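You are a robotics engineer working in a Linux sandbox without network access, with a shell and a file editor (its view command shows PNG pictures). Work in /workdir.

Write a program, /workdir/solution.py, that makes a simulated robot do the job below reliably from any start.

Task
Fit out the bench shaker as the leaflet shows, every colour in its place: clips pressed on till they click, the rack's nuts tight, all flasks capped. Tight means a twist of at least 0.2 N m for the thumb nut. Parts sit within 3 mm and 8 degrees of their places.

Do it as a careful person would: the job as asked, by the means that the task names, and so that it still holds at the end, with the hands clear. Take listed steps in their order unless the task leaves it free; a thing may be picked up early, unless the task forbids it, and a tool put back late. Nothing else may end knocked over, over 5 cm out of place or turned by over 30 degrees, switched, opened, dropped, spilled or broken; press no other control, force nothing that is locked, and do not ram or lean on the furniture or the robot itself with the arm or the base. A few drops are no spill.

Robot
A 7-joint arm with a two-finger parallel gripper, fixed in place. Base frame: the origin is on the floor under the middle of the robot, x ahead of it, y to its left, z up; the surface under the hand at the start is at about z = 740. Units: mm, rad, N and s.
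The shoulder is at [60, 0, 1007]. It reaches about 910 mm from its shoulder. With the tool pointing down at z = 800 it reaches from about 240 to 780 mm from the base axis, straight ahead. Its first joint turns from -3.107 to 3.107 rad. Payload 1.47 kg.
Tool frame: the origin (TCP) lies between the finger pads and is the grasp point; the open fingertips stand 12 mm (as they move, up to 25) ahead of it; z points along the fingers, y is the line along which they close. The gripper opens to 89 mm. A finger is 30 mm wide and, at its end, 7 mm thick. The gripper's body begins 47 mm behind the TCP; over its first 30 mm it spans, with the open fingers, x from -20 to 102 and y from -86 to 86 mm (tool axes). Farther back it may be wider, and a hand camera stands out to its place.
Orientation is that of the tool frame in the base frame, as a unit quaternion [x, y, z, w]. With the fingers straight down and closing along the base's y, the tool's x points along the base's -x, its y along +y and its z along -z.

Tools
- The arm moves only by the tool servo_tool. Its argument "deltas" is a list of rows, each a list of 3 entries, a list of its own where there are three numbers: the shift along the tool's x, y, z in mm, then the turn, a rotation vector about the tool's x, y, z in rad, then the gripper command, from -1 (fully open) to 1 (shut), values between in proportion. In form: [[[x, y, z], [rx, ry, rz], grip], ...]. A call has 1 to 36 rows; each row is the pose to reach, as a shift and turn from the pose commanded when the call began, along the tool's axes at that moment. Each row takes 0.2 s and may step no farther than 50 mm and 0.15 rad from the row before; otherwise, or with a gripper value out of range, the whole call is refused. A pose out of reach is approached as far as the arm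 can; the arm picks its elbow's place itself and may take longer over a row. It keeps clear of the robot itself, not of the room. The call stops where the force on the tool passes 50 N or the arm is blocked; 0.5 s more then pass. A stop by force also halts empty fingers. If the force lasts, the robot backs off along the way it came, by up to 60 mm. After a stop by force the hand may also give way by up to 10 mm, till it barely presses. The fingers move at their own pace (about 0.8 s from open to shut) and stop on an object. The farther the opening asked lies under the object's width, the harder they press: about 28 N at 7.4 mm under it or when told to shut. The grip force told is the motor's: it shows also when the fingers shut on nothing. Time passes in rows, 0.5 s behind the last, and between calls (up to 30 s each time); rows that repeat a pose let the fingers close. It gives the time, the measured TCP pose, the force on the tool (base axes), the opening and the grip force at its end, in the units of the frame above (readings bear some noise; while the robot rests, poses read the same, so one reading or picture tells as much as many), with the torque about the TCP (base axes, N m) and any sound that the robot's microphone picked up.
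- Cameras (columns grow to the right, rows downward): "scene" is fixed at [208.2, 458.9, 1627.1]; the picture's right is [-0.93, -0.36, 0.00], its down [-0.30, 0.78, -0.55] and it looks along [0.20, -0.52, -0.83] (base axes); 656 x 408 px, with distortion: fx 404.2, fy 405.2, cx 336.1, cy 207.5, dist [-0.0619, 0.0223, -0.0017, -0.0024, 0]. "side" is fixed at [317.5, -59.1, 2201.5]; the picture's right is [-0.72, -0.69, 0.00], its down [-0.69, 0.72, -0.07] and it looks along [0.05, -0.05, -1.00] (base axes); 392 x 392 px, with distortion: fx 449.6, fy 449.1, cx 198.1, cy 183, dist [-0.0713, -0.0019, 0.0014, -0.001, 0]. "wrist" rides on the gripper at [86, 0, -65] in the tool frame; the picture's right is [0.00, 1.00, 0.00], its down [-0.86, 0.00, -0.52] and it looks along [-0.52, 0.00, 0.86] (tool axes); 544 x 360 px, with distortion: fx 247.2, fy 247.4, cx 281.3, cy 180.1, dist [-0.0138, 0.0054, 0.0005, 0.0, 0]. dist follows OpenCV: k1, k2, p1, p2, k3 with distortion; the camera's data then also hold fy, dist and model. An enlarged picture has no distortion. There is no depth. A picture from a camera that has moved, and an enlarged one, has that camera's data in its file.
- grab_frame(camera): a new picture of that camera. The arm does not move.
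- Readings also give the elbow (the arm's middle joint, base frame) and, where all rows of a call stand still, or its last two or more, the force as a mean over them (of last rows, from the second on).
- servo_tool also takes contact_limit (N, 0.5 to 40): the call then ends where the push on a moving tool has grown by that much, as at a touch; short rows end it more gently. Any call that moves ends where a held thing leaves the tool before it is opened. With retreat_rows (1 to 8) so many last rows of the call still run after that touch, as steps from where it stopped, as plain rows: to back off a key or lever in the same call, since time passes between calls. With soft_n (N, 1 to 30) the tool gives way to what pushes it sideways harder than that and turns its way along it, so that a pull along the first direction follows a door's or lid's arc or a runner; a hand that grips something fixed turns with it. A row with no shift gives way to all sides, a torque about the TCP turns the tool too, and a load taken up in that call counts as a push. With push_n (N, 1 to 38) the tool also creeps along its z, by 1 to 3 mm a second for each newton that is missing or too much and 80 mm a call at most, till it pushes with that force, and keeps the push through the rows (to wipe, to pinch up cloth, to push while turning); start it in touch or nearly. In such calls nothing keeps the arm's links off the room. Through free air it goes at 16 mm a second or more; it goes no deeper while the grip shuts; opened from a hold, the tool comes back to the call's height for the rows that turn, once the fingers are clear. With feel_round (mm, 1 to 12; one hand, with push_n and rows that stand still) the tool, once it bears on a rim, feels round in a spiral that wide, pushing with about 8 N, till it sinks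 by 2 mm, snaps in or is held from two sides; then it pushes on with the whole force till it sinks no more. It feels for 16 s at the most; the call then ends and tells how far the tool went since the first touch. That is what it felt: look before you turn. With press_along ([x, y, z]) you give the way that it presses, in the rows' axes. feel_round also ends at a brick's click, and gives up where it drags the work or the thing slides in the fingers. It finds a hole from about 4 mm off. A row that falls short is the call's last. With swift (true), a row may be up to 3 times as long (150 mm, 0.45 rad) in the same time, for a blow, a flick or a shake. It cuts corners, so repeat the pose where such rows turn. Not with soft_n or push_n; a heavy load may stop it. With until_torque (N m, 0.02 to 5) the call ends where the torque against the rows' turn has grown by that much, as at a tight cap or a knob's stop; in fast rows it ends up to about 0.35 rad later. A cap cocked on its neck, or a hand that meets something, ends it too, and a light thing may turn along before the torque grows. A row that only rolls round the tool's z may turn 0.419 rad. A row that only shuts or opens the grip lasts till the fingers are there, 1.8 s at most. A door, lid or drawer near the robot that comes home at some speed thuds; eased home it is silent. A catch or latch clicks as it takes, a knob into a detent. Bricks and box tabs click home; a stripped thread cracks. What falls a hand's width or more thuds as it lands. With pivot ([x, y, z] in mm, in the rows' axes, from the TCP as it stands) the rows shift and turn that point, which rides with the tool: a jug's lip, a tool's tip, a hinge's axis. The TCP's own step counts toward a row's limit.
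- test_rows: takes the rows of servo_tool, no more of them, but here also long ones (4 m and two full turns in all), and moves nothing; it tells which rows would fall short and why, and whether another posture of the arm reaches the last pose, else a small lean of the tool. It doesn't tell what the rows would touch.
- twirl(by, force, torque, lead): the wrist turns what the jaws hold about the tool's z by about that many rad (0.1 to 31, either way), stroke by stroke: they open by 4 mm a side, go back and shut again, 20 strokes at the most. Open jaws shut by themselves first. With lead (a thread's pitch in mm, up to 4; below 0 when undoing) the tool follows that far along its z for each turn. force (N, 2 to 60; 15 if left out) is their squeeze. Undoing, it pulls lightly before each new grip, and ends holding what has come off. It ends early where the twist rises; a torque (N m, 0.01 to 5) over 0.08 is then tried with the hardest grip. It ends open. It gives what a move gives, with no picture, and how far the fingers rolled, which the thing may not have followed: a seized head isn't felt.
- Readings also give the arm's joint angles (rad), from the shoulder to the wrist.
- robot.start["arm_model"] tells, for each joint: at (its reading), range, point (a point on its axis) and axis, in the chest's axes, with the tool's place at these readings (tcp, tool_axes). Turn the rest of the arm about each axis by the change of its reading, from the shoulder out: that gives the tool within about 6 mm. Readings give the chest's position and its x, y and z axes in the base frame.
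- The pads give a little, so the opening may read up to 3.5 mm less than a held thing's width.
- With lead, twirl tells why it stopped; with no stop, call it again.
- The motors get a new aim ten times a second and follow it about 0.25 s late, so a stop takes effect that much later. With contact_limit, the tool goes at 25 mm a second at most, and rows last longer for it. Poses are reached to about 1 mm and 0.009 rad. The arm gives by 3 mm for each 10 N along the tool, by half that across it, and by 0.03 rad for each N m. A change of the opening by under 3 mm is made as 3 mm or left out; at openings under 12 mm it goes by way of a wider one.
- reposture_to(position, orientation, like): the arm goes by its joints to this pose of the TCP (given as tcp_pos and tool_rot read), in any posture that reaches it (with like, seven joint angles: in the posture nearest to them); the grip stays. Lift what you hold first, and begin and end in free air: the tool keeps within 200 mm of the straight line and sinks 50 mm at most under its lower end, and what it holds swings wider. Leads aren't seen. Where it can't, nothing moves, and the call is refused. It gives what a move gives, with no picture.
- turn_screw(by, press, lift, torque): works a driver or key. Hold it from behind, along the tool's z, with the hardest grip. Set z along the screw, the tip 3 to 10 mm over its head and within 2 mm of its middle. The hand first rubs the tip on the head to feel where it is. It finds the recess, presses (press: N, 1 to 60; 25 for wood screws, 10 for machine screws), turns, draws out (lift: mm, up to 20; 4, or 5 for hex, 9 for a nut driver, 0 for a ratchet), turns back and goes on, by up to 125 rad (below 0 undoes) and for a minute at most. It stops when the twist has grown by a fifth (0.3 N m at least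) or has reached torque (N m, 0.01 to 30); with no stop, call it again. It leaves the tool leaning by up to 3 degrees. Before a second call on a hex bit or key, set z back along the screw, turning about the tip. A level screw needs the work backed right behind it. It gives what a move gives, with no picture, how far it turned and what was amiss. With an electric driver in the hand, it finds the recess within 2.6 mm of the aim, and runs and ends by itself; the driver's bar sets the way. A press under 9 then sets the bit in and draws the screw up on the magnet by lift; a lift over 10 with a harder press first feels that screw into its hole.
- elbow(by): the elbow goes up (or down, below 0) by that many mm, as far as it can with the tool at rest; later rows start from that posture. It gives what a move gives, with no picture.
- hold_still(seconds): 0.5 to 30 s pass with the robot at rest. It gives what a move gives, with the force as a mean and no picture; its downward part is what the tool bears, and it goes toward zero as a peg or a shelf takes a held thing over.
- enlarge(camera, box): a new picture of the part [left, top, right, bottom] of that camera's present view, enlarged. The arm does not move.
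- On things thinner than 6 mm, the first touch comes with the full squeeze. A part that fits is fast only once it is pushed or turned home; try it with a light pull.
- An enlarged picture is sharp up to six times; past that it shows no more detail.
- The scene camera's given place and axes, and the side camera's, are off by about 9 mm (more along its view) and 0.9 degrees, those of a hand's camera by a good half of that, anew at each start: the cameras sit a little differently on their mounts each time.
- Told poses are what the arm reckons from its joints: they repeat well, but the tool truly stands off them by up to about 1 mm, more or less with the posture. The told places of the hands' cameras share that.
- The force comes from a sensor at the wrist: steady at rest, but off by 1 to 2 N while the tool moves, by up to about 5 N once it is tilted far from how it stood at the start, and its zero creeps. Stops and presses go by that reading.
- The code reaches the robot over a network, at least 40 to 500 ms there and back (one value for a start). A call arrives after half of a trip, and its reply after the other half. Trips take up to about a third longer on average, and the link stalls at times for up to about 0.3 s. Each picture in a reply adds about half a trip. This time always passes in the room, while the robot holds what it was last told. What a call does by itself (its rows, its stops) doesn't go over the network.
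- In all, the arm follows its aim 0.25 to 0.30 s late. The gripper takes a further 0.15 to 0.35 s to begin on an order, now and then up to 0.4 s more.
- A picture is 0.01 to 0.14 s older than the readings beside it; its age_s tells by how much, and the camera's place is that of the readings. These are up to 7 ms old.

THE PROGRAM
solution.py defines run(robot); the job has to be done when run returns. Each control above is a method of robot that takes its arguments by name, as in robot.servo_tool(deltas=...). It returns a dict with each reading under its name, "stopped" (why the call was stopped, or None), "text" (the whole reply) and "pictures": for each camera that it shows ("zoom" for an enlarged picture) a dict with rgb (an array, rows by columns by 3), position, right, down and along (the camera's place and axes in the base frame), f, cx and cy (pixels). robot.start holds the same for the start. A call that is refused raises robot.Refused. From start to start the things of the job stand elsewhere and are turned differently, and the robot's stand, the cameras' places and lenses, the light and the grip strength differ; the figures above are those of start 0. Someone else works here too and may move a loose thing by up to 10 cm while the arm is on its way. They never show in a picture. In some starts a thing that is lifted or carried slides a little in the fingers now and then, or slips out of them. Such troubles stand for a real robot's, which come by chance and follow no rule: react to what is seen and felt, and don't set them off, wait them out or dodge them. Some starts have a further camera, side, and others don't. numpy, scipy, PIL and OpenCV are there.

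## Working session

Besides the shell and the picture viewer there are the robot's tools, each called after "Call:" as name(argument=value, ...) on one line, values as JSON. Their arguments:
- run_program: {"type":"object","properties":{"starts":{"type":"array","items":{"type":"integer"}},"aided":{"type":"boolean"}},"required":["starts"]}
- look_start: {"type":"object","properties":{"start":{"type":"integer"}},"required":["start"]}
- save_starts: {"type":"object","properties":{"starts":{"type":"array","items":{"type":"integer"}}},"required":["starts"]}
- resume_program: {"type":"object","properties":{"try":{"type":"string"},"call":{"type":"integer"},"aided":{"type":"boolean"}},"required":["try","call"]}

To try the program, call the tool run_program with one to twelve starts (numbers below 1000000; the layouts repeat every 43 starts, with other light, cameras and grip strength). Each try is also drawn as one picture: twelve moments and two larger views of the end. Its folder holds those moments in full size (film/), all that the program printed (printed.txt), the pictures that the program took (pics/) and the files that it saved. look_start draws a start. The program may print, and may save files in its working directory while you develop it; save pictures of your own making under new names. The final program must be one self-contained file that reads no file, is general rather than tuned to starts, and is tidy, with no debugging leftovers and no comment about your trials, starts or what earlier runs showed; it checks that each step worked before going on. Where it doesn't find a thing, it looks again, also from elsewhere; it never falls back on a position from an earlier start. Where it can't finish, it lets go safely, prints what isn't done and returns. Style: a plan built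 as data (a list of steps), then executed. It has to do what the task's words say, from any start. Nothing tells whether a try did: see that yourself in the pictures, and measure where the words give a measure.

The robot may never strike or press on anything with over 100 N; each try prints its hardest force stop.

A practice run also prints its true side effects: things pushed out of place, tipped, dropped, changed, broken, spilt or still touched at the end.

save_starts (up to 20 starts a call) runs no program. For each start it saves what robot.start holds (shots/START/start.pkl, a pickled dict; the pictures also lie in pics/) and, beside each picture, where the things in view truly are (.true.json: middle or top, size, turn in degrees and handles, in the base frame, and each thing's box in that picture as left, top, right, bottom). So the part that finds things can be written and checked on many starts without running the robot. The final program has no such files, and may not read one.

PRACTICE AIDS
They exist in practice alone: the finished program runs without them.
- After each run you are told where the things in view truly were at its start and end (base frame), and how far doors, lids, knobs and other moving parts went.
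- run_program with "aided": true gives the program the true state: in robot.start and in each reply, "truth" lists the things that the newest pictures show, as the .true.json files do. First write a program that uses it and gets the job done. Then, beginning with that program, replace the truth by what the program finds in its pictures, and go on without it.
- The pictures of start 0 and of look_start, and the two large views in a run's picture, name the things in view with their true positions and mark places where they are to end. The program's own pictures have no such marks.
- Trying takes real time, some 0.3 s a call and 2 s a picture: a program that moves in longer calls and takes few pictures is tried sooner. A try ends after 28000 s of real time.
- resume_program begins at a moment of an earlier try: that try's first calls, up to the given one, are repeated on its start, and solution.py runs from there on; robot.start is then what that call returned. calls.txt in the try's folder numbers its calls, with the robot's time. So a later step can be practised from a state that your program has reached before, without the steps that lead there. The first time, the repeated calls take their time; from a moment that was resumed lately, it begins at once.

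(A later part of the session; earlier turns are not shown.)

```bash
cd /workdir; cat dev/src/30_vision.py dev/src/40_arm.py
```

```text
# ------------------------------------------------------------------ pictures

def sample(image, pixels):
    """The image's values at pixel positions of any shape."""
    flat = pixels.reshape(-1, 2).astype(np.float32)
    grid = np.concatenate([flat, np.zeros((-len(flat) % 1024, 2), np.float32)]).reshape(-1, 1024, 2)
    values = cv2.remap(image, grid, None, cv2.INTER_LINEAR).reshape(-1, image.shape[2])
    return values[:len(flat)].reshape(*pixels.shape[:-1], -1)


def edge_field(image, blur):
    """Per pixel the edge's direction as a double angle; its length nears 1 on clear edges of any contrast."""
    smooth = cv2.GaussianBlur(image, (0, 0), blur)
    gx, gy = (cv2.Sobel(smooth, cv2.CV_32F, *order, scale=1 / 8) for order in ((1, 0), (0, 1)))
    xx, yy, xy = ((a * b).mean(-1) for a, b in ((gx, gx), (gy, gy), (gx, gy)))
    floor = max(6 * np.median(xx + yy), 0.05)
    return np.dstack([xx - yy, 2 * xy]) / (xx + yy + floor)[..., None], np.sqrt(floor)


def normals_of(pixels):
    """The unit normals at the points of edge pieces in a picture."""
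    along = np.gradient(pixels, axis=-2)
    along /= norm(along, axis=-1, keepdims=True) + 1e-9
    return np.stack([along[..., 1], -along[..., 0]], axis=-1)


def double_angle(normals):
    return np.stack([normals[..., 0] ** 2 - normals[..., 1] ** 2, 2 * normals[..., 0] * normals[..., 1]], axis=-1)


def camera_pose(picture):
    axes = Rotation.from_matrix(np.transpose([picture[key] for key in ('right', 'down', 'along')]))
    return pose(picture['position'], axes.as_rotvec())


class View:
    """A picture of the hand camera with the poses of camera and tool."""

    def __init__(self, picture, tool, opening, mount_error):
        self.rgb = picture['rgb'].astype(np.float32)
        self.focal, self.centre = picture['f'], np.array([picture['cx'], picture['cy']])
        self.camera = camera_pose(picture) @ mount_error
        self.tool = tool
        self.hand = (tool, hand_solids(opening)[:8])
        self.fields = {}

    @property
    def eye(self):
        return self.camera[:3, 3]

    def project(self, points):
        local = (points - self.eye) @ self.camera[:3, :3]
        return self.centre + self.focal * local[..., :2] / local[..., 2:].clip(1.0)

    def scale(self, point):
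        """Pixels per mm at a point."""
        return self.focal / max((point - self.eye) @ self.camera[:3, 2], 1.0)

    def shows(self, points, obstacles):
        pixels = self.project(points)
        shown = self.frames(pixels)
        shown[shown] = ~Solids([self.hand, *obstacles]).hide(points[shown], self.eye)
        return shown

    def frames(self, pixels):
        return ((pixels > 3) & (pixels < np.array(self.rgb.shape[1::-1]) - 4)).all(-1)

    def field(self, blur):
        if blur not in self.fields:
            self.fields[blur] = edge_field(self.rgb, blur)
        return self.fields[blur]


@dataclass(eq=False)
class Thing:
    shape: Shape
    pose: np.ndarray
    colour: str = ''
    quality: float = 0.0                            # how well its edges met the last pictures, up to 1
    riders: list = field(default_factory=list)      # what is mounted on it

    @property
    def at(self):
        return self.pose[:3, 3]

    @property
    def body(self):
        return self.pose, self.shape.solids

    def move(self, new_pose):
        for rider in self.riders:
            rider.move(new_pose @ inv(self.pose) @ rider.pose)
        self.pose = new_pose

    def __str__(self):
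        return f'{self.colour} {self.shape.name}'.strip()


def visible_edges(thing, view, obstacles):
    """The edge pieces of the thing and its riders that the view should show, in the thing's frame."""
    group = [thing, *thing.riders]
    edges = np.concatenate([carry(one.pose, one.shape.edges(carry(inv(one.pose), view.eye))) for one in group])
    run, sight = edges[:, 4] - edges[:, 0], edges[:, 2] - view.eye
    edges = edges[norm(np.cross(run, sight), axis=1) > 0.3 * norm(run, axis=1) * norm(sight, axis=1)]
    shown = view.shows(edges[:, ::4].reshape(-1, 3), [*(one.body for one in group), *obstacles])
    return carry(inv(thing.pose), edges[shown.reshape(-1, 2).all(1)])


def agreement(thing, view, edges, poses, blur):
    """For each of the poses, how well each edge piece lies on an edge of the picture."""
    wanted = double_angle(normals_of(view.project(carry(thing.pose, edges))))[:, 1:4:2]
    points = np.einsum('kij,npj->knpi', poses[:, :3, :3], edges[:, 1:4:2], optimize=True) + poses[:, None, None, :3, 3]
    return (sample(view.field(blur)[0], view.project(points)) * wanted).sum(-1).mean(-1)


def edge_equations(view, points, tolerance):
    """Looks across each edge piece for the picture's edge.

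    Returns by how many pixels it lies off, a weight, the piece's middle, and
    the pixels gained for each mm by which the piece moves.
    """
    pixels = view.project(points)
    normals = normals_of(pixels)
    steps = np.arange(-np.ceil(2.5 * tolerance) - 3, np.ceil(2.5 * tolerance) + 3.1, 0.5)
    profile = sample(view.rgb, pixels[:, :, None] + normals[:, :, None] * steps[:, None]).mean(1)
    slope = 2 * np.sqrt((gaussian_filter1d(profile, 1.8, axis=1, order=1, mode='nearest') ** 2).mean(-1))
    before, here, after = slope[:, :-2], slope[:, 1:-1], slope[:, 2:]
    offsets = steps[1:-1] + 0.25 * (before - after) / np.minimum(before - 2 * here + after, -1e-9)
    peak = (here > before) & (here >= after)
    strength = here ** 2 / (here ** 2 + view.field(1.2)[1] ** 2)
    merit = np.where(peak, strength * np.exp(-0.5 * (np.where(peak, offsets, 0) / tolerance) ** 2), 0)
    best = np.arange(len(points)), merit.argmax(1)
    middle, normal = points[:, 2], normals[:, 2]
    local = (middle - view.eye) @ view.camera[:3, :3]
    depth = local[:, 2:]
    gain = np.hstack([normal, -(normal * local[:, :2]).sum(1, keepdims=True) / depth]) * view.focal / depth
    return np.where(peak[best], offsets[best], 0), merit[best], middle, gain @ view.camera[:3, :3].T


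def motion_gain(frame, points, gain):
    """Pixels gained for a shift and a turn of the points in the given frame."""
    return np.hstack([gain @ frame[:3, :3], np.cross(points - frame[:3, 3], gain) @ frame[:3, :3]])


def try_offsets(thing, views, obstacles, frame, offsets, step):
    """Moves the thing by that one of the offsets (shift and turn in the frame) that suits the views best."""
    moves = np.tile(np.eye(4), (len(offsets), 1, 1))
    moves[:, :3, :3], moves[:, :3, 3] = Rotation.from_rotvec(offsets[:, 3:]).as_matrix(), offsets[:, :3]
    poses = frame @ moves @ inv(frame) @ thing.pose
    score = -1e-6 * norm(offsets, axis=1)
    for view in views:
        edges = visible_edges(thing, view, obstacles)
        if len(edges):
            blur = max(round(0.5 * step * view.scale(thing.at), 1), 1.2)
            score = score + agreement(thing, view, edges, poses, blur).sum(1)
    thing.move(poses[score.argmax()])


def grid(*ranges):
    """All combinations of six (extent, step) ranges about zero; 0 stands for no range."""
    axes = [np.arange(-round(r[0] / r[1]), round(r[0] / r[1]) + 1) * r[1] if r else [0.0] for r in ranges]
    return np.stack(np.meshgrid(*axes), axis=-1).reshape(-1, 6)


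def refine(thing, views, obstacles, spread, frame=None, tolerances=(1.2, 0.8, 0.5, 0.35, 0.25, 0.25)):
    """Fits the thing's pose to the views; `spread` tells how far it may shift and turn in the frame.

    Returns the number of edge pieces that the fit rests on.
    """
    frame = thing.pose if frame is None else frame
    spread = np.maximum(spread, 1e-6)
    seat, change = inv(frame) @ thing.pose, np.zeros(6)
    seen = [(view, edges) for view in views if len(edges := visible_edges(thing, view, obstacles))]
    for tolerance in tolerances:
        normal, pull = np.diag(spread ** -2.0), -change / spread ** 2
        for view, edges in seen:
            scale = view.scale(thing.at)
            offset, weight, points, gain = edge_equations(view, carry(thing.pose, edges), max(tolerance * scale, 0.8))
            gain = motion_gain(frame @ pose(change[:3]), points, gain)
            weight = weight / (0.4 ** 2 + (0.2 * scale) ** 2)
            normal, pull = normal + gain.T @ (gain * weight[:, None]), pull + gain.T @ (offset * weight)
        change = change + np.linalg.solve(normal, pull)
        thing.move(frame @ pose(change[:3], change[3:]) @ seat)
    scores = [agreement(thing, view, edges, thing.pose[None], 1.2)[0] for view, edges in seen]
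    thing.quality = float(np.concatenate([np.zeros(6), *scores]).mean())
    return sum(map(len, scores))


def calibrate(shaker, views):
    """Fits the shaker and the error of the camera's mount together; corrects the views and returns that error."""
    sightings = []
    for view in views:
        alone = Thing(SHAKER, shaker.pose)
        try_offsets(alone, [view], [], alone.pose, grid((24, 2), (24, 2), (16, 4), 0, 0, (0.02, 0.02)), 3.0)
        refine(alone, [view], [], [6, 6, 6, 0.02, 0.02, 0.02], tolerances=(3, 2, 1.5, 1, 0.7, 0.5))
        if alone.quality > 0.5:
            edges = visible_edges(alone, view, [])
            offset, weight, _, _ = edge_equations(view, carry(alone.pose, edges), 0.8)
            pixels = view.project(carry(alone.pose, edges))
            normal = normals_of(pixels)[:, 2]
            sightings.append((view, edges[:, 2], pixels[:, 2] + normal * offset[:, None],
                              normal * np.sqrt(weight)[:, None] / 0.4))
    if len(sightings) < 4:
        raise Trouble('too few pictures show the shaker')
    # Unknown: the shaker's place and heading, the mount's error, and the arm's own small error in each view.
    spread = np.array([30, 30, 15, 0.1] + [7] * 3 + [0.012] * 3 + ([0.3] * 3 + [0.0012] * 3) * len(sightings))

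    def unpack(scaled):
        values = scaled * spread
        return (shaker.pose @ pose(values[:3], (0, 0, values[3])),
                *[pose(six[:3], six[3:]) for six in values[4:].reshape(-1, 6)])

    def misfit(scaled):
        place, error, *wobbles = unpack(scaled)
        return np.concatenate([scaled] + [
            ((view.project(carry(view.camera @ inv(view.camera @ error @ wobble) @ place, points)) - seen) * normal).sum(1)
            for (view, points, seen, normal), wobble in zip(sightings, wobbles)])

    place, error, *_ = unpack(least_squares(misfit, np.zeros(len(spread)), max_nfev=6).x)
    shaker.move(place)
    for view in views:
        view.camera = view.camera @ error
    return error


def search(shape, views, centre, extent, cell, count):
    """The likeliest upright poses of a shape whose foot is level with `centre`, within `extent` of it."""
    steps = np.arange(-round(extent / cell), round(extent / cell) + 1) * cell
    ground = np.stack([*np.meshgrid(steps, steps), np.zeros((len(steps),) * 2)], axis=-1) + centre
    tops = shape.edges(np.array([0, 0, 1e4]))
    tops = tops[~Solids([(np.eye(4), shape.solids)]).hide(tops[:, 2], np.array([0, 0, 150.0]))]
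    levels = (tops[:, 0, 2] / 3).round()
    reach = norm(tops[..., :2], axis=-1).max()
    size = int(reach / cell) + 2
    yaws = np.arange(0, min(shape.period, np.pi), 2.5 * cell / reach) if shape.period else [0.0]
    scores = np.zeros((len(yaws), len(steps), len(steps)), np.float32)
    for level in np.unique(levels):
        edges = tops[levels == level]
        plan_field = 0
        for view in views:
            blurred = cv2.GaussianBlur(view.rgb, (0, 0), max(0.4 * cell * view.scale(centre), 0.5))
            pixels = view.project(ground + (0, 0, edges[..., 2].mean()))
            framed = view.frames(pixels)
            if framed.any():
                plan = cv2.remap(blurred, pixels.astype(np.float32), None, cv2.INTER_LINEAR, None, cv2.BORDER_REFLECT)
                plan_field = plan_field + edge_field(plan, 0.9)[0] * framed[..., None].astype(np.float32)
        if np.isscalar(plan_field):
            return []
        for score, yaw in zip(scores, yaws):
            flat = carry(spin(yaw), edges)[..., :2] / cell
            kernel = np.zeros((2 * size + 1, 2 * size + 1, 2), np.float32)
            column, row = (flat.reshape(-1, 2).round().astype(int) + size).T
            np.add.at(kernel, (row, column), double_angle(normals_of(flat)).reshape(-1, 2))
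            for k in range(2):
                score += cv2.filter2D(plan_field[..., k], -1, kernel[..., k], borderType=cv2.BORDER_CONSTANT)
    best = scores.max(0)
    rows, columns = np.nonzero(best == maximum_filter(best, int(14 / cell) | 1))
    order = np.argsort(-best[rows, columns])[:count]
    return [pose(ground[row, column], (0, 0, yaws[scores[:, row, column].argmax()]))
            for row, column in zip(rows[order], columns[order])]


def colour_of(thing, views, obstacles):
    """The median colour of the thing's painted points."""
    points = carry(thing.pose, thing.shape.paint)
    seen = [sample(view.rgb, view.project(points))[view.shows(points, [thing.body, *obstacles])] for view in views]
    seen = np.concatenate(seen)
    return np.median(seen, axis=0) if len(seen) else np.zeros(3)


HUES = {'red': 0, 'orange': 24, 'yellow': 46, 'green': 138, 'blue': 215, 'purple': 272, 'pink': 340}
TUBE_COLOURS = ('white', 'black', 'orange', 'purple', 'pink')
FLASK_COLOURS = ('red', 'yellow', 'green', 'blue')


def colour_name(rgb, dark_grey, choices):
    """Which of the choices the colour is, or ''; `dark_grey` is the platform's colour in the same light."""
    hue, saturation, value = cv2.cvtColor(np.float32([[rgb / dark_grey]]), cv2.COLOR_RGB2HSV)[0, 0]
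    if saturation < 0.19:
        name = 'white' if value > 1.5 else 'black'
        return name if name in choices else ''
    miss, name = min((abs(wrapped(hue - HUES[name], 360)), name) for name in choices if name in HUES)
    return name if miss < 28 else ''


def find_drawing(view):
    """The leaflet's drawing from above, a dark four-cornered patch on paper; None if the view does not show it."""
    bright = cv2.GaussianBlur(view.rgb, (0, 0), 0.7).max(-1)
    paper = cv2.morphologyEx(bright, cv2.MORPH_CLOSE, np.ones((int(view.focal / 3.5) | 1,) * 2))
    lens = np.array([[view.focal, 0, view.centre[0]], [0, view.focal, view.centre[1]], [0, 0, 1]])
    corners = DRAWING_SCALE * np.array([(85, 156, 0), (85, -156, 0), (-85, -156, 0), (-85, 156, 0)], float)
    found = []
    for contour in cv2.findContours(np.uint8(bright < 0.5 * paper), cv2.RETR_LIST, cv2.CHAIN_APPROX_NONE)[0]:
        hull = cv2.convexHull(contour)
        quad = cv2.approxPolyDP(hull, 0.03 * cv2.arcLength(hull, True), True)[:, 0].astype(float)
        if len(quad) != 4 or cv2.contourArea(hull) < (view.focal / 12) ** 2:
            continue
        for first in range(4):
            _, turns, places, _ = cv2.solvePnPGeneric(corners, np.roll(quad, first, 0), lens, None,
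                                                      flags=cv2.SOLVEPNP_IPPE)
            for turn, place in zip(turns, places):
                drawing = Thing(DRAWING, view.camera @ pose(place.ravel(), turn.ravel()))
                if drawing.pose[2, 0] > 0.6 and drawing.pose[2, 2] > 0 and abs(drawing.pose[2, 1]) < 0.2:
                    refine(drawing, [view], [], [15, 15, 15, 0.1, 0.1, 0.1], tolerances=(2.5, 1.5, 1, 0.6, 0.4))
                    found.append(drawing)
    return max((drawing for drawing in found if drawing.quality > 0.55), key=lambda one: one.quality, default=None)


def read_drawing(drawing, view):
    """The colours of the tubes and of the flasks from left to right; None unless each shows once."""
    def ink(x, y, radius):
        points = carry(drawing.pose, DRAWING_SCALE * rim(radius, 0, x, y)[:, 0])
        return np.median(sample(view.rgb, view.project(points)), axis=0)

    paper = ink(0, -190, 8)
    tubes = [colour_name(ink(THREADED_STUDS[0][0], y, 3), paper / 3.5, TUBE_COLOURS) for y in SOCKETS]
    flasks = [colour_name(ink(x, y, 7), paper / 3.5, FLASK_COLOURS) for x, y in SNAP_STUDS]
    return (tubes, flasks) if set(tubes) == set(TUBE_COLOURS) and set(flasks) == set(FLASK_COLOURS) else None


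# ------------------------------------------------------------------ the arm

FULLY_OPEN = 88.8
FINGERS_DOWN = pose(turn=(0, np.pi, 0))
STRETCH = 638.0                     # the farthest from the shoulder that the wrist is sent


def tool_pose(at, yaw, lean=0.0):
    """The camera looks toward `yaw`; a lean above 0 raises it and points the fingers to its side."""
    return pose(at, (0, 0, yaw)) @ FINGERS_DOWN @ pose(turn=(0, lean, 0))


class Arm:
    """Moves, grips and takes pictures.

    Ways are laid out in bearings: azimuth and radius about the shoulder, height, the hand's
    twist against the azimuth (which the last joint allows from about 0 to 2 pi), and its tilt.
    """

    def __init__(self, robot):
        self.robot = robot
        start = robot.start
        self.shoulder = np.add(start['chest position'], start['arm_model']['point'][0])
        self.grip_command = -1.0
        self.clicks = 0
        self.read(start)
        self.lens = start['pictures'].get('wrist') or robot.grab_frame(camera='wrist')['pictures']['wrist']
        self.mount_error = np.eye(4)
        self.mount = inv(self.tool) @ camera_pose(self.lens)

    def read(self, reply):
        self.reply = reply
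        self.tool = pose(reply['tcp_pos'], Rotation.from_quat(reply['tool_rot']).as_rotvec())
        self.opening = min(max(reply['opening'], 0.0), FULLY_OPEN)
        self.last_joint = reply['joint angles'][6]
        self.clicks += any(sound in str(reply.get('heard')) for sound in ('snap', 'click'))
        return reply

    def bearings(self, tool):
        x, y, _ = tool[:3, 3] - self.shoulder
        azimuth, yaw = np.arctan2(y, x), yaw_of(tool)
        twist = (yaw - azimuth) % (2 * np.pi)
        if tool is self.tool:
            twist += 2 * np.pi * round((np.pi - self.last_joint - twist) / (2 * np.pi))
        return np.r_[azimuth, np.hypot(x, y), tool[2, 3], twist, turn_of(inv(tool_pose((0, 0, 0), yaw)) @ tool)]

    def pose_at(self, bearings):
        azimuth, radius, height, twist = bearings[:4]
        at = self.shoulder * (1, 1, 0) + radius * heading(azimuth) + (0, 0, height)
        return tool_pose(at, azimuth + twist) @ pose(turn=bearings[4:])

    def stretch(self, tool):
        """How far from the shoulder the wrist has to be for this pose."""
        away = carry(inv(tool), self.shoulder) + (0, 0, 247)
        return np.hypot(away[2], np.hypot(*away[:2]) - 76)

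    def reaches(self, tool):
        _, radius, _, twist = self.bearings(tool)[:4]
        return self.stretch(tool) < STRETCH and radius > 200 and deg(30) < twist < deg(330)

    def way(self, corners, step=32.0, turn=0.11):
        """Poses from one set of bearings to the next, no farther apart than the step and the turn."""
        poses = []
        for start, end in zip(corners, corners[1:]):
            change = end - start
            length = norm([change[0] * max(start[1], end[1]), *change[1:3]])
            count = int(max(length / step, (abs(change[0] + change[3]) + norm(change[4:])) / turn)) + 1
            poses += [self.pose_at(start + change * min(k / count, 1)) for k in range(1, count + 2)]
        return poses

    def follow(self, poses, **guard):
        """Goes through the poses; returns whether it got to the end without a stop."""
        aim = self.tool
        for first in range(0, len(poses), 24):
            steps = [inv(aim) @ one for one in poses[first:first + 24]]
            rows = [[step[:3, 3].tolist(), turn_of(step).tolist(), self.grip_command] for step in steps]
            if self.read(self.robot.servo_tool(deltas=rows, **guard))['stopped']:
                return False
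            aim = aim @ steps[-1]
        return True

    def go(self, goal, step=20.0, **guard):
        """Goes to a pose near by and lets the arm settle there."""
        return self.follow(self.way([self.bearings(self.tool), self.bearings(goal)], step) + [goal], **guard)

    def rise(self, height):
        self.go(shift(z=height) @ self.tool)

    def grip(self, opening):
        self.grip_command = float(np.clip(1 - 2 * opening / FULLY_OPEN, -1, 1))
        self.follow([self.tool])

    def camera_at(self, eye, yaw, slope):
        """The tool's pose that puts the camera at `eye`, with the part of its picture that the
        fingers leave free looking toward `yaw`, by `slope` off the vertical."""
        tool = tool_pose((0, 0, 0), yaw, deg(15) - slope)
        return pose(eye - carry(tool, self.mount[:3, 3])) @ tool

    def look(self, points=None):
        """A view without distortion, enlarged to the part that holds the points."""
        size = np.array(self.lens['rgb'].shape[1::-1])
        low, high = np.zeros(2), size
        if points is not None:
            local = carry(inv(self.tool @ self.mount @ self.mount_error), points)
            pixels = self.lens['f'] * local[:, :2] / local[:, 2:].clip(10) + (self.lens['cx'], self.lens['cy'])
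            pixels = pixels.clip(0, size)
            span = size * np.clip(((np.ptp(pixels, axis=0) + 12) / size).max(), 0.2, 1)
            low = ((pixels.min(0) + pixels.max(0) - span) / 2).clip(0, size - span)
            high = low + span
        picture = self.robot.enlarge(camera='wrist', box=[int(value) for value in (*low, *high)])['pictures']['zoom']
        self.tool = camera_pose(picture) @ inv(self.mount)
        return View(picture, self.tool, self.opening, self.mount_error)
```

```bash
cd /workdir; cat dev/src/50_bench.py
```

```text
# ------------------------------------------------------------------ the bench

@dataclass
class Handling:
    """How a kind of part is found, held and put in place.  Heights count from its foot."""
    count: int
    least_quality: float            # of a fit that is believed, from afar
    least_sight: float              # and from near by
    width: float                    # between the fingers
    grip_height: float
    finger_height: float            # the fingers stay above this
    entry: float                    # from the first touch of its holder down to its place
    push: float                     # the force with which it is set down
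    colours: tuple = ()
    grip_places: tuple = (0,)       # along its length


HANDLING = {
    RACK: Handling(1, 0.55, 0.4, 30.0, 22, 10, 23, 8, grip_places=(0, -14, 14, -28, 28, -42, 42)),
    FLASK: Handling(4, 0.55, 0.4, 22.0, 70, 56, 21, 10, FLASK_COLOURS),
    CLIP: Handling(4, 0.50, 0.35, 59.7, 28, 14, 7, 10),
    CAP: Handling(4, 0.50, 0.35, 28.4, 19, 9, 22, 10, FLASK_COLOURS),
    TUBE: Handling(5, 0.42, 0.3, 19.0, 90, 79, 27, 8, TUBE_COLOURS),
    NUT: Handling(2, 0.40, 0.3, 26.0, 38, 31, 9, 10),
}
JAW_ROOM = 13.0                     # how much wider than a part the fingers open


def room_cost(clearance):
    return np.inf if clearance < 1.5 else max(14 - clearance, 0) ** 2 / 8


class Bench:
    """What stands where, and the looking and travelling that depend on it."""

    def __init__(self, robot):
        self.arm = Arm(robot)
        self.shaker = self.drawing = None
        self.parts = []
        self.load = None            # the part in the hand
        self.hold = None            # its pose in the tool frame
        self.dark_grey = None

    # -- room to move

    def obstacles(self, *without):
        things = [self.shaker, self.drawing, *self.parts]
        return [thing.body for thing in things if thing is not None and thing not in without]

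    def room(self, *without):
        """A function that tells the clearance of the hand, with its load, at a pose and an opening."""
        bodies = self.obstacles(self.load, *without)
        solids = Solids(bodies) if bodies else None
        load = carry(self.hold, skin(self.load.shape.solids)) if self.load else np.zeros((0, 3))

        def clearance(tool, opening, loaded=False):
            points = hand_skin(round(opening))
            return solids.distance(carry(tool, np.vstack([points, load]) if loaded else points)) if solids else 30.0
        return clearance

    def travel(self, goal):
        """Goes to a pose by the way, up and over, that leaves the most room."""
        arm, clearance = self.arm, self.room()
        start, end = arm.bearings(arm.tool), arm.bearings(goal)

        def raised(bearings, height):
            bearings = np.r_[bearings[:2], max(height, bearings[2]), bearings[3:]]
            while arm.stretch(arm.pose_at(bearings)) > STRETCH and bearings[1] > 300:
                bearings[1] -= 5
            return bearings

        def cost(corners):
            poses = arm.way(corners, 20.0)
            if max(map(arm.stretch, poses)) > STRETCH + 6:
                return np.inf
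            room = np.array([clearance(one, arm.opening, loaded=True) for one in poses])
            return ((25 - room).clip(0) ** 2).sum() / 20 + 1000 * (room < 1).sum() + len(poses) / 4

        ways = []
        for height, inward in itertools.product((900, 950, 1000, 1050), (0, 130)):
            height += arm.shoulder[2] - 1007
            first, last = raised(start, height), raised(end, height)
            middle = raised((first + last) / 2, height)
            middle[1] = max(middle[1] - inward, 260)
            ways.append([start, first, middle, last, end])
        corners = min(ways, key=cost)
        if cost(corners) >= 1000:
            raise Trouble('there is no free way for the hand')
        if not arm.follow(arm.way(corners) + [goal]) or norm(arm.tool[:3, 3] - goal[:3, 3]) > 5:
            raise Trouble(f'the arm has not got where it was sent ({arm.reply["stopped"] or "out of reach"})')

    def visit(self, target, twist, slope, distance):
        """Points the camera at the target, at that slope off the vertical or the nearest one that works."""
        arm, clearance = self.arm, self.room()
        yaw = arm.bearings(pose(target))[0] + deg(twist)
        for tried in sorted(range(-25, 61, 5), key=lambda one: abs(one - slope)):
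            sight = heading(yaw) * np.sin(deg(tried)) - (0, 0, np.cos(deg(tried)))
            tool = arm.camera_at(target - distance * sight, yaw, deg(tried))
            if arm.reaches(tool) and clearance(tool, arm.opening, loaded=True) > 20:
                self.travel(tool)
                return True
        return False

    # -- finding things

    def find_shaker(self):
        """Looks over the bench, direction by direction, till the platform shows."""
        arm = self.arm
        level = arm.shoulder[2] - 193
        for azimuth in (10, 45, -25, 80, -60):
            self.travel(arm.pose_at(np.array([deg(azimuth), 330, level + 330, deg(32), 0, deg(-5), 0])))
            view = arm.look()
            ahead = arm.shoulder * (1, 1, 0) + 480 * heading(deg(azimuth)) + (0, 0, level)
            found = []
            for place in search(SHAKER, [view], ahead, 450, 3.0, 6):
                faces_away = place[:2, 0] @ (place[:2, 3] - arm.shoulder[:2]) < 0
                found.append(Thing(SHAKER, place @ spin(np.pi * faces_away)))
                refine(found[-1], [view], [], [10, 10, 8, 0, 0, 0.1], tolerances=(5, 3, 2, 1.5, 1))
            best = max(found, key=lambda one: one.quality)
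            if best.quality > 0.55 and view.frames(view.project(carry(best.pose, SHAKER.corners))).mean() > 0.7:
                return best
        raise Trouble('the shaker is not to be seen')

    def calibrate_camera(self):
        """Looks at the platform from all round, which tells how the camera sits on the hand."""
        views = []
        for twist, slope, distance in ((45, 35, 290), (100, 10, 270), (150, -10, 250), (180, 25, 210),
                                       (220, 5, 230), (265, 20, 260), (315, 35, 290)):
            if self.visit(self.shaker.at, twist, slope, distance):
                views.append(self.arm.look(carry(self.shaker.pose, SHAKER.corners * (0.9, 1, 0))))
        self.arm.mount_error = calibrate(self.shaker, views)
        self.dark_grey = colour_of(self.shaker, views, [])

    def read_leaflet(self):
        """The colours of the tubes and of the flasks, from left to right."""
        for along, twist in ((-100, 320), (-100, 40), (-250, 310), (80, 50), (0, 280), (-200, 80)):
            if self.visit(carry(self.shaker.pose, (200, along, -20)), twist, 40, 380):
                drawing = find_drawing(self.arm.look())
                if drawing:
                    view = self.arm.look(carry(drawing.pose, DRAWING_SCALE * 1.5 * SHAKER.corners * (1, 1, 0)))
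                    self.drawing = find_drawing(view) or self.drawing
                    colours = self.drawing and read_drawing(self.drawing, view)
                    if colours:
                        return colours
        raise Trouble('the leaflet cannot be read')

    def survey(self, centre, extent, twists):
        """Views of the ground about a point, from several sides."""
        frame = pose(centre, turn_of(self.shaker.pose))
        area = carry(frame, [(x, y, z) for x in (-extent, extent) for y in (-0.8 * extent, 0.8 * extent) for z in (0, 50)])
        return [self.arm.look(area) for twist in twists if self.visit(centre, twist, 20, 350)]

    def spot(self, shape, views, centre, extent):
        """The parts of a shape that the views show about a point, apart from known things."""
        handling, obstacles, found = HANDLING[shape], self.obstacles(), []
        core = skin(shape.solids) * 0.6 + (0, 0, 3)
        ample = 0.25 * len(views) * len(shape.edges(np.array([0, 300, 300.0])))
        for place in search(shape, views, centre, extent, 1.5 if shape is RACK else 1.0, 2 * handling.count + 8):
            if Solids(obstacles).distance(carry(place, core)) < 0:
                continue
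            part = Thing(shape, place)
            support = refine(part, views, obstacles, [3, 3, 1.5, 0, 0, 0.1 * bool(shape.period)],
                             tolerances=(2, 1.2, 0.8, 0.6))
            part.quality *= min(support / ample, 1)
            if handling.colours:
                part.colour = colour_name(colour_of(part, views, obstacles), self.dark_grey, handling.colours)
            if part.quality > handling.least_quality and bool(part.colour) == bool(handling.colours):
                found.append(part)
        return found

    def gather(self, centres, extent, twists):
        """Surveys the ground about the points and takes the missing parts that show there into stock."""
        views = [self.survey(centre, extent, twists[::(-1) ** k]) for k, centre in enumerate(centres)]
        for shape in self.missing():
            found = [part for centre, seen in zip(centres, views) for part in self.spot(shape, seen, centre, extent + 60)]
            note('spot', [(str(p), round(p.quality, 2), p.at.round().tolist()) for p in sorted(found, key=lambda one: -one.quality)])
            for part in sorted(found, key=lambda one: -one.quality):
                known = self.stock(shape)
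                is_new = all(norm(one.at - part.at) > 20 and not (part.colour and one.colour == part.colour)
                             for one in known)
                if is_new and len(known) < HANDLING[shape].count:
                    self.parts.append(part)

    def take_stock(self, last_seen=None):
        """Looks for the missing parts where one was last seen, then on either side of the shaker, then wider."""
        sides = [carry(self.shaker.pose, (-60, side * 320, -TRAY_DEPTH)) for side in (-1, 1)]
        rounds = [(sides, 150, (290, 180, 70)), (sides, 210, (45, 130, 230, 315))]
        if last_seen is not None:
            rounds.insert(0, ([np.r_[last_seen[:2], sides[0][2]]], 130, (290, 180, 70)))
        for centres, extent, twists in rounds:
            if self.missing():
                self.gather(centres, extent, twists)

    def stock(self, shape):
        return [part for part in self.parts if part.shape is shape]

    def missing(self):
        return [shape for shape, handling in HANDLING.items() if len(self.stock(shape)) < handling.count]

    def lose(self, part):
        """Takes a part that is not where it was out of stock, and looks for it."""
        self.parts.remove(part)
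        self.take_stock(part.at)

    # -- close looks

    def sight(self, part, reach=8.0):
        """Corrects the pose of a part under the hand; returns whether it is there."""
        view = self.arm.look(carry(part.pose, part.shape.corners + reach * np.sign(part.shape.corners) * (1, 1, 0)))
        obstacles, before = self.obstacles(part), part.pose
        turns = (reach / 60, 0.02) if part.shape.period else 0
        try_offsets(part, [view], obstacles, part.pose, grid((reach, 1), (reach, 1), 0, 0, 0, turns), 1.0)
        refine(part, [view], obstacles, [2, 2, 0.3, 0, 0, 0.05 * bool(part.shape.period)])
        if part.quality < HANDLING[part.shape].least_sight:
            part.move(before)
        return part.pose is not before

    def sight_load(self):
        """Corrects how the load sits in the fingers, in which it can slide and swing."""
        arm, part = self.arm, self.load
        view = arm.look(carry(arm.tool @ self.hold, part.shape.corners * 1.15))
        pinch = arm.tool @ shift(z=tip_ahead(arm.opening) - 6)
        steady, slid = (Thing(part.shape, arm.tool @ self.hold) for _ in range(2))
        obstacles = self.obstacles(part)
        refine(steady, [view], obstacles, [1, 0.5, 0.3, 0.003, 0.01, 0.01 * bool(part.shape.period)], pinch)
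        try_offsets(slid, [view], obstacles, pinch, grid((6, 1), 0, (8, 1), 0, (0.24, 0.03), 0), 1.0)
        refine(slid, [view], obstacles, [2, 0.5, 2, 0.003, 0.05, 0.01 * bool(part.shape.period)], pinch)
        best = slid if slid.quality > steady.quality + 0.06 else steady
        note('load', part, 'q', round(steady.quality, 2), round(slid.quality, 2), *[(lambda m: (m[:3, 3].round(1), np.degrees(turn_of(m)).round(1)))(inv(pinch) @ one.pose @ inv(arm.tool @ self.hold) @ pinch) for one in (steady, slid)])
        part.move(best.pose)
        self.hold = inv(arm.tool) @ best.pose

    def sight_shaker(self, seat):
        """Corrects the shaker's pose by what shows of it round a seat."""
        arm, shaker = self.arm, self.shaker
        frame = shaker.pose @ seat
        around = np.array([(x, y, z) for x in (-70, 70) for y in (-70, 70) for z in (0, 20)])
        view = arm.look(carry(shaker.pose, (seat[:3, 3] * (1, 1, 0) + around).clip((-90, -160, 0), (90, 160, 99))))
        if self.load:
            self.load.move(arm.tool @ self.hold)
        refine(shaker, [view], self.obstacles(shaker, *shaker.riders), [1.5, 1.5, 0.1, 0, 0, 0.003], frame)
        note('shaker q', round(shaker.quality, 2), 'moved', (inv(frame) @ shaker.pose @ seat)[:3, 3], np.degrees(yaw_of(inv(frame) @ shaker.pose @ seat)).round(2))
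```

```bash
cd /workdir; cat dev/src/60_job.py dev/src/90_run.py dev/debug.py dev/lib.py
```

```text
# ------------------------------------------------------------------ the job

HOVER = 55.0                        # how far over its goal the hand stops to look
NUT_TORQUE = 0.32
NUT_PITCH = 1.25


@dataclass(eq=False)
class Step:
    action: str                     # a method of Fitter
    shape: Shape
    seat: np.ndarray                # the part's place, in the shaker's frame
    colour: str = ''
    after: 'Step' = None            # the step that it builds on
    part: Thing = None
    done: bool = False

    def __str__(self):
        return ' '.join(filter(None, (self.action, 'the', self.colour, self.shape.name)))


def make_plan(tube_colours, flask_colours):
    """The leaflet's steps in their order."""
    rack_line = THREADED_STUDS[0][0]
    rack = Step('mount', RACK, shift(rack_line) @ spin(np.pi / 2))
    plan, clips, flasks = [rack], [], []
    for stud in THREADED_STUDS:
        nut = Step('mount', NUT, shift(*stud, 13.0), after=rack)
        plan += [nut, Step('tighten', NUT, shift(*stud, 6.2), after=nut)]
    for stud in SNAP_STUDS:
        clip = Step('mount', CLIP, shift(*stud, 2.0))
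        clips.append(Step('press', CLIP, shift(*stud), after=clip))
        plan += [clip, clips[-1]]
    plan += [Step('mount', TUBE, shift(rack_line, y, 5.5), colour, rack) for y, colour in zip(SOCKETS, tube_colours)]
    flasks = [Step('mount', FLASK, clip.seat @ shift(z=8.0), colour, clip) for clip, colour in zip(clips, flask_colours)]
    caps = [Step('mount', CAP, flask.seat @ shift(z=58.5), flask.colour, flask) for flask in flasks]
    return plan + flasks + caps


def grasp_of(shape, lean, along):
    """The tool's pose that holds a part, in the part's frame."""
    handling = HANDLING[shape]
    bite = (handling.grip_height - handling.finger_height - 15 * np.sin(lean)) / np.cos(lean)
    return tool_pose((along, 0, handling.grip_height), 0, lean) @ shift(z=bite - tip_ahead(handling.width))


def turns_of(shape):
    return [spin(angle) for angle in np.arange(0, 6.28, shape.period or deg(15))]


def above(tool, height=HOVER):
    return shift(z=height) @ tool


class Fitter:
    """Carries out the steps."""

    def __init__(self, robot):
        self.bench = Bench(robot)
        self.arm = self.bench.arm

    def prepare(self):
        """Finds the shaker and the parts; returns the colours that the leaflet asks for."""
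        bench = self.bench
        bench.shaker = bench.find_shaker()
        bench.calibrate_camera()
        colours = bench.read_leaflet()
        bench.take_stock()
        note('cal', bench.shaker.at, np.degrees(yaw_of(bench.shaker.pose)).round(2), self.arm.mount_error[:3, 3], turn_of(self.arm.mount_error) * 1000, colours)
        note([(str(p), round(p.quality, 2)) for p in bench.parts], len(bench.parts))
        return colours

    # -- choosing how to hold

    def best_tool(self, tools, opening, *without):
        """The cost and the pose of the handiest of the tool's poses, each approached from above."""
        arm, clearance = self.arm, self.bench.room(*without)

        def cost(tool):
            if not (arm.reaches(tool) and arm.reaches(above(tool))):
                return np.inf
            room = min(clearance(above(tool, height), opening) for height in (0, HOVER / 2))
            turn = abs(arm.bearings(tool)[3] - arm.bearings(arm.tool)[3])
            return room_cost(room) + max(arm.stretch(above(tool)) - 615, 0) / 10 + turn / 5
        return min(((cost(tool), tool) for tool in tools), key=lambda pair: pair[0])

    def choose_grasp(self, part, seat):
        """The tool's pose at the part that leaves the most room, both there and at its seat."""
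        handling, turns = HANDLING[part.shape], turns_of(part.shape)
        best_cost, best_tool = np.inf, None
        for lean, along in itertools.product(range(0, 56, 5), handling.grip_places):
            cost = lean / 4 + abs(along) / 20
            for place in (seat, part.pose):
                if cost < best_cost:
                    tools = [place @ turn @ grasp_of(part.shape, deg(lean), along) for turn in turns]
                    extra, tool = self.best_tool(tools, handling.width + JAW_ROOM, part)
                    cost += extra
            if cost < best_cost:
                best_cost, best_tool = cost, tool
                chosen = lean, along
        if best_tool is None:
            raise Trouble(f'the hand cannot get at the {part}')
        note('grasp', part, 'lean,along', chosen, 'cost', round(best_cost, 1), 'twist', np.degrees(self.arm.bearings(best_tool)[3]).round())
        return best_tool

    # -- picking and placing

    def loose_part(self, step):
        """The part for a step: of the right kind and colour, not mounted yet, and the nearest to its seat."""
        bench = self.bench
        loose = [part for part in bench.stock(step.shape)
                 if part.colour == step.colour and part not in bench.shaker.riders]
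        if not loose:
            raise Trouble('it has not been found')
        return min(loose, key=lambda part: norm(part.at - carry(bench.shaker.pose, step.seat[:3, 3])))

    def approach(self, part, grasp):
        """Sets the open fingers round the part; returns False if it is not where it was thought to be."""
        bench, arm, expected = self.bench, self.arm, part.pose
        bench.travel(above(part.pose @ grasp))
        seen = bench.sight(part)
        note('hover', part, 'q', round(part.quality, 2), 'off', (inv(expected) @ part.pose)[:3, 3], truth_off(part))
        if not seen:
            bench.lose(part)
        if not seen or norm(part.at - expected[:3, 3]) > 4:
            return False
        expected = part.pose
        arm.go(above(expected @ grasp))
        arrived = arm.go(expected @ grasp, 4.5, contact_limit=5)
        seen = bench.sight(part, 4.0)
        note('low', part, 'q', round(part.quality, 2), 'off', (inv(expected) @ part.pose)[:3, 3], 'tool off', (inv(part.pose @ grasp) @ arm.tool)[:3, 3])
        if arrived and seen and norm(part.at - expected[:3, 3]) < 3:
            return True
        arm.go(above(expected @ grasp))
        return False

    def pick(self, step):
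        bench, arm, handling = self.bench, self.arm, HANDLING[step.shape]
        arm.grip(handling.width + JAW_ROOM)
        for _ in range(5):
            part = self.loose_part(step)
            if self.approach(part, inv(part.pose) @ self.choose_grasp(part, bench.shaker.pose @ step.seat)):
                break
        else:
            raise Trouble('the fingers cannot be set round it')
        arm.grip(0)
        note('grip', arm.opening, arm.reply['finger_force'], arm.reply['contact_force'])
        if abs(arm.opening - handling.width) > 4.5:
            self.let_go(handling.width + JAW_ROOM)
            raise Trouble('the fingers have not got it as they should')
        hold = inv(arm.tool) @ part.pose
        pinch = carry(hold, (0, 0, handling.grip_height))
        bench.load, bench.hold = part, shift(y=-pinch[1]) @ hold
        if not arm.go(above(arm.tool), 10.0):
            raise Trouble('it has not come up with the hand')

    def let_go(self, opening):
        self.arm.grip(opening)
        self.bench.load = None
        self.arm.go(above(self.arm.tool), 10.0)

    def put(self, seat):
        """Brings the load to its seat, sets it down there and lets go."""
        bench, arm, part = self.bench, self.arm, self.bench.load
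        handling = HANDLING[part.shape]
        turns = turns_of(part.shape)
        tools = [bench.shaker.pose @ seat @ turn @ inv(bench.hold) for turn in turns]
        cost, tool = self.best_tool(tools, handling.width + JAW_ROOM)
        if np.isinf(cost):
            raise Trouble(f'the hand cannot get at the place for the {part}')
        seat = inv(bench.shaker.pose) @ tool @ bench.hold
        note('put', part, 'cost', round(cost, 1), 'twist', np.degrees(arm.bearings(tool)[3]).round())

        def goal(height):
            return above(bench.shaker.pose @ seat @ inv(bench.hold), height)

        bench.travel(goal(HOVER))
        bench.sight_load()
        bench.sight_shaker(seat)
        arm.go(goal(handling.entry + 7), 4.5, contact_limit=4)
        bench.sight_load()
        bench.sight_shaker(seat)
        note('off', (inv(bench.shaker.pose @ seat) @ arm.tool @ bench.hold)[:3, 3])
        arm.go(goal(handling.entry + 5))
        clicks = arm.clicks
        arm.go(goal(-6), 2.0, contact_limit=handling.push)
        error = inv(bench.shaker.pose @ seat) @ arm.tool @ bench.hold
        note('down', error[:3, 3], np.degrees(turn_of(error)), arm.reply['contact_force'], arm.reply['moment'])
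        if error[2, 3] > 4:
            arm.go(goal(HOVER), 10.0)
            raise Trouble(f'the {part} does not go down into its place')
        part.move(bench.shaker.pose @ seat)
        bench.shaker.riders.append(part)
        self.let_go(handling.width + JAW_ROOM)
        seen = bench.sight(part, 3.0)
        note('placed', part, 'q', round(part.quality, 2), 'off', (inv(bench.shaker.pose @ seat) @ part.pose)[:3, 3], truth_off(part))
        return arm.clicks > clicks

    # -- the steps

    def mount(self, step):
        if self.bench.load is None:
            self.pick(step)
        step.part = self.bench.load
        step.clicked = self.put(step.seat)

    def recover(self):
        """After a trouble: notices a lost load, gets the hand clear and looks for what is missing."""
        bench, arm, part = self.bench, self.arm, self.bench.load
        arm.follow([arm.tool] * 3)
        if part and arm.opening < HANDLING[part.shape].width - 5:
            part.move(arm.tool @ bench.hold)
            note('LOST', part, part.at)
            bench.load = None
            arm.look()
            note(truth_of(part))
            arm.go(above(arm.tool, 30))
            arm.grip(HANDLING[part.shape].width + JAW_ROOM)
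            bench.lose(part)
        elif part is None:
            bench.take_stock()

    def reach_over(self, part, height, opening):
        """Brings the upright hand over a mounted part and looks; returns the tool's pose for the fingertips at that height."""
        bench, arm = self.bench, self.arm
        arm.grip(opening)
        at = part.at + (0, 0, height + tip_ahead(opening))
        for lean in range(0, 7):
            tools = [tool_pose(at, yaw_of(part.pose @ turn), deg(lean)) for turn in turns_of(part.shape)]
            cost, tool = self.best_tool(tools, opening, part)
            if cost < np.inf:
                break
        else:
            raise Trouble(f'the hand cannot get at the {part}')
        grasp = inv(part.pose) @ tool
        bench.travel(above(tool, 35))
        expected = part.pose
        seen = bench.sight(part, 3.0)
        note('over', part, 'lean', lean, 'q', round(part.quality, 2), 'off', (inv(expected) @ part.pose)[:3, 3])
        if not seen:
            raise Trouble(f'the {part} is not in its place')
        return part.pose @ grasp

    def tighten(self, step):
        arm, nut, handling = self.arm, step.after.part, HANDLING[NUT]
        tool = self.reach_over(nut, 30, handling.width + JAW_ROOM)
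        arm.go(tool, 4.0, contact_limit=5)
        for _ in range(5):
            reply = arm.read(arm.robot.twirl(by=25, force=15, torque=NUT_TORQUE, lead=NUT_PITCH))
            if 'torque asked for' in reply['text']:
                break
        note('tight', arm.tool[:3, 3] - tool[:3, 3])
        nut.move(self.bench.shaker.pose @ step.seat)
        self.let_go(handling.width + JAW_ROOM)

    def press(self, step):
        arm, clip = self.arm, step.after.part
        if not step.after.clicked:
            tool = self.reach_over(clip, 7.5, 13)
            clicks = arm.clicks
            arm.go(above(tool, 5), 8.0)
            arm.go(above(tool, -4), 1.5, contact_limit=4)
            note('touch', arm.tool[:3, 3] - tool[:3, 3])
            arm.follow([arm.tool] * 12, push_n=38, soft_n=4)
            note('pressed', arm.tool[:3, 3] - tool[:3, 3], arm.reply['contact_force'])
            arm.follow([arm.tool] * 10, push_n=1, soft_n=2)
            arm.go(above(arm.tool), 10.0)
            note('risen', arm.tool[:3, 3] - tool[:3, 3], arm.reply['contact_force'])
            if arm.clicks == clicks:
                raise Trouble('the clip has not clicked')
        clip.move(self.bench.shaker.pose @ step.seat)


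def run(robot):
    fitter = Fitter(robot)
    plan = make_plan(*fitter.prepare())
    for step in plan:
        if step.after and not step.after.done:
            continue
        for _ in range(3):
            note('=====', step)
            try:
                getattr(fitter, step.action)(step)
                step.done = True
                break
            except Trouble as trouble:
                note('TROUBLE', trouble)
                print(f'{step}: {trouble}')
                fitter.recover()
        if fitter.bench.load:
            break
    print('not done:', [str(step) for step in plan if not step.done])

# ---- development only
import pickle, time, traceback, os, sys
np.set_printoptions(suppress=True, linewidth=200, precision=2)
LOG=open('log.txt','w'); VIEWS=[]; STATE={}
def note(*a):
    print(f"[{STATE.get('t',0):.0f} #{STATE.get('calls',0)} v{len(VIEWS)-1}]",*a,file=LOG); LOG.flush()
def truth_of(part):
    return [t for t in (VIEWS[-1]['truth'] or []) if part.shape.name in t['name'] and part.colour in t['name']]
def truth_off(part):
    T=truth_of(part)
    if not T: return ''
    t=min(T,key=lambda t:norm(np.array(t['centre'])-part.at))
    return f"true-est {(np.r_[t['centre'][:2],t['foot_top_z'][0]]-part.at).round(1).tolist()} tilt {t['tilt']}"
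_bi=Bench.__init__
def _init(self,robot): _bi(self,robot); STATE['bench']=self
Bench.__init__=_init
_look=Arm.look
def _l(self,points=None):
    v=_look(self,points); b=STATE['bench']; v.index=len(VIEWS); r=STATE['last']
    VIEWS.append(dict(pic=r['pictures']['zoom'],tool=self.tool,opening=self.opening,err=self.mount_error,by=sys._getframe(1).f_code.co_name+'/'+sys._getframe(2).f_code.co_name,truth=r.get('truth'),call=STATE.get('calls'),fits=[],
        things=[(t.shape.name,t.colour,t.pose.copy(),t is b.load,b.shaker is not None and t in b.shaker.riders) for t in [b.shaker,b.drawing,*b.parts] if t is not None],hold=b.hold))
    return v
Arm.look=_l
_refine=refine
def refine(thing,views,*a,**k):
    r=_refine(thing,views,*a,**k)
    if len(views)==1: VIEWS[views[0].index]['fits'].append((thing.shape.name,thing.colour,thing.pose.copy(),thing.quality,[(o.shape.name,o.pose.copy()) for o in thing.riders]))
    return r
class Counter:
    def __init__(s,r): s.r=r; s.start=r.start; s.Refused=r.Refused
    def __getattr__(s,n):
        f=getattr(s.r,n)
        def g(**k):
            STATE['calls']=STATE.get('calls',0)+1; r=f(**k); STATE['last']=r; STATE['t']=r.get('time_s',STATE.get('t',0))
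            if r.get('stopped') or r.get('heard') or n not in('servo_tool','enlarge') or any('reach' in x for x in r) or 'push_n' in k:
                note('   ',n,{a:b for a,b in k.items() if a!='deltas'},(r.get('stopped') or '')[:60],r.get('heard',''),r.get('tcp_pos'),'F',r.get('contact_force'),'op',r.get('opening'),[l for l in r['text'].split('\n') if l.startswith(('stopped:','fingers','out of','felt','the ')) and 'changed by as much' not in l])
            return r
        return g
_run=run
def run(robot):
    t=time.process_time()
    try: _run(Counter(robot))
    except Exception: traceback.print_exc(file=LOG); print('CRASH',traceback.format_exc()[-300:])
    note('end; cpu',round(time.process_time()-t),'views',len(VIEWS)); LOG.close()
    for v in VIEWS: v['pic']=dict(v['pic'],rgb=cv2.imencode('.png',v['pic']['rgb'])[1])
    pickle.dump(VIEWS,open('views.pkl','wb'))
import os; os.environ["OPENBLAS_NUM_THREADS"]="1"
import glob,pickle,sys,numpy as np,cv2,time
np.set_printoptions(suppress=True,linewidth=200,precision=3)
exec(''.join(open(f).read() for f in sorted(glob.glob('/workdir/dev/src/*.py'))),globals())
TOLD=pose((86.4,-.58,-64.4)); TOLD[:3,:3]=np.array([[0,1,0],[-.8564,0,-.5163],[-.5163,0,.8564]]).T
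def oldview(p,err=np.eye(4),opening=88.8):
    p=dict(p)
    if p.get('dist') is not None:
        K=np.array([[p['f'],0,p['cx']],[0,p['fy'],p['cy']],[0,0,1]]); K2=K.copy(); K2[1,1]=p['f']
        m=cv2.initUndistortRectifyMap(K,np.array(p['dist']),None,K2,p['rgb'].shape[1::-1],cv2.CV_32FC1)
        p['rgb']=cv2.remap(p['rgb'],*m,cv2.INTER_CUBIC,None,cv2.BORDER_REPLICATE)
    v=View(p,np.eye(4),p.get('opening',opening),np.eye(4)); v.tool=v.camera@inv(TOLD); v.hand=(v.tool,v.hand[1]); v.camera=v.camera@err; v.tag=p.get('tag','')
    return v
def overlay(view,things,obstacles=(),sc=2,gam=.7,crop=None,text=''):
    im=(255*(view.rgb[:,:,::-1].clip(0,255)/255)**gam).astype(np.uint8)
    im=cv2.resize(im,None,fx=sc,fy=sc,interpolation=cv2.INTER_CUBIC)
    allp=[]
    for t in things:
        e=visible_edges(t,view,[o for o in obstacles if o[0] is not t.pose])
        if not len(e): continue
        px=(view.project(carry(t.pose,e))+.5)*sc-.5; allp.append(px.reshape(-1,2))
        for q in px[:,2]: cv2.circle(im,tuple((q*16).round().astype(int).tolist()),14,(0,0,255) if t.shape.name not in('cap','flask') else (255,0,255),-1,cv2.LINE_AA,4)
    if crop and allp:
        a=np.concatenate(allp); lo=(a.min(0)-crop).clip(0).astype(int); hi=(a.max(0)+crop).astype(int); im=im[lo[1]:hi[1],lo[0]:hi[0]]
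    if view.camera[2,1]>0: im=im[::-1,::-1]
    im=im.copy(); cv2.putText(im,text,(3,14),0,.5,(0,255,255),1)
    return im
def mont(ims,cols,f='/tmp/a.png',cell=None):
    if cell: ims=[cv2.resize(i,None,fx=min(cell[0]/i.shape[1],cell[1]/i.shape[0]),fy=min(cell[0]/i.shape[1],cell[1]/i.shape[0]),interpolation=cv2.INTER_AREA) for i in ims]
    h=max(i.shape[0] for i in ims); w=max(i.shape[1] for i in ims)
    M=np.zeros(((len(ims)+cols-1)//cols*h,cols*w,3),np.uint8)
    for k,i in enumerate(ims): M[k//cols*h:k//cols*h+i.shape[0],k%cols*w:k%cols*w+i.shape[1]]=i
    cv2.imwrite(f,M)

SHAPES={s.name:s for s in (SHAKER,RACK,NUT,CLIP,TUBE,FLASK,CAP,DRAWING)}
def note(*a): print(*a)
def truth_off(p): return ''
def truth_of(p): return ''
def loadviews(run):
    V=pickle.load(open(f'/workdir/runs/{run}/views.pkl','rb'))
    return V
def mkview(d):
    p=dict(d['pic'],rgb=cv2.imdecode(d['pic']['rgb'],1))
    return View(p,d['tool'],d['opening'],d['err'])
def mkthings(d):
    T=[Thing(SHAPES[n],p,c) for n,c,p,_,_ in d['things']]
    for t,x in zip(T,d['things']):
        if x[4]: T[0].riders.append(t)
    return T
def mkfitter(d):
    f=Fitter.__new__(Fitter); b=Bench.__new__(Bench); a=Arm.__new__(Arm)
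    a.shoulder=np.array([60,0,1007.]); a.tool=d['tool']; a.opening=d['opening']; a.mount=TOLD; a.mount_error=d['err']
    az=np.arctan2(a.tool[1,3],a.tool[0,3]-60); a.last_joint=np.pi-(yaw_of(a.tool)-az)%(2*np.pi)
    T=mkthings(d); b.arm=a; b.shaker,b.drawing,b.parts=T[0],T[1],T[2:]; b.hold=d['hold']; b.load=next((t for t,x in zip(T,d['things']) if x[3]),None)
    f.bench,f.arm=b,a
    return f
def show(V,idx,sc=1.5,cols=3,cell=(520,350),fit=-1):
    ims=[]
    for i in idx:
        d=V[i]; v=mkview(d); T=mkthings(d); th=[]; tx=f"{i} {d['by']}"
        if d['fits'] and fit is not None:
            n,c,p,q,r=d['fits'][fit]; t=Thing(SHAPES[n],p,c); t.riders=[Thing(SHAPES[a],b) for a,b in r]; th=[t]; tx+=f' q{q:.2f}'
            obs=[o.body for o in T if not any(o.shape is x.shape and norm(o.at-x.at)<12 for x in [t,*t.riders])]
        ims.append(overlay(v,th,obs if th else [],sc=sc,text=tx))
    mont(ims,cols,cell=cell)
```

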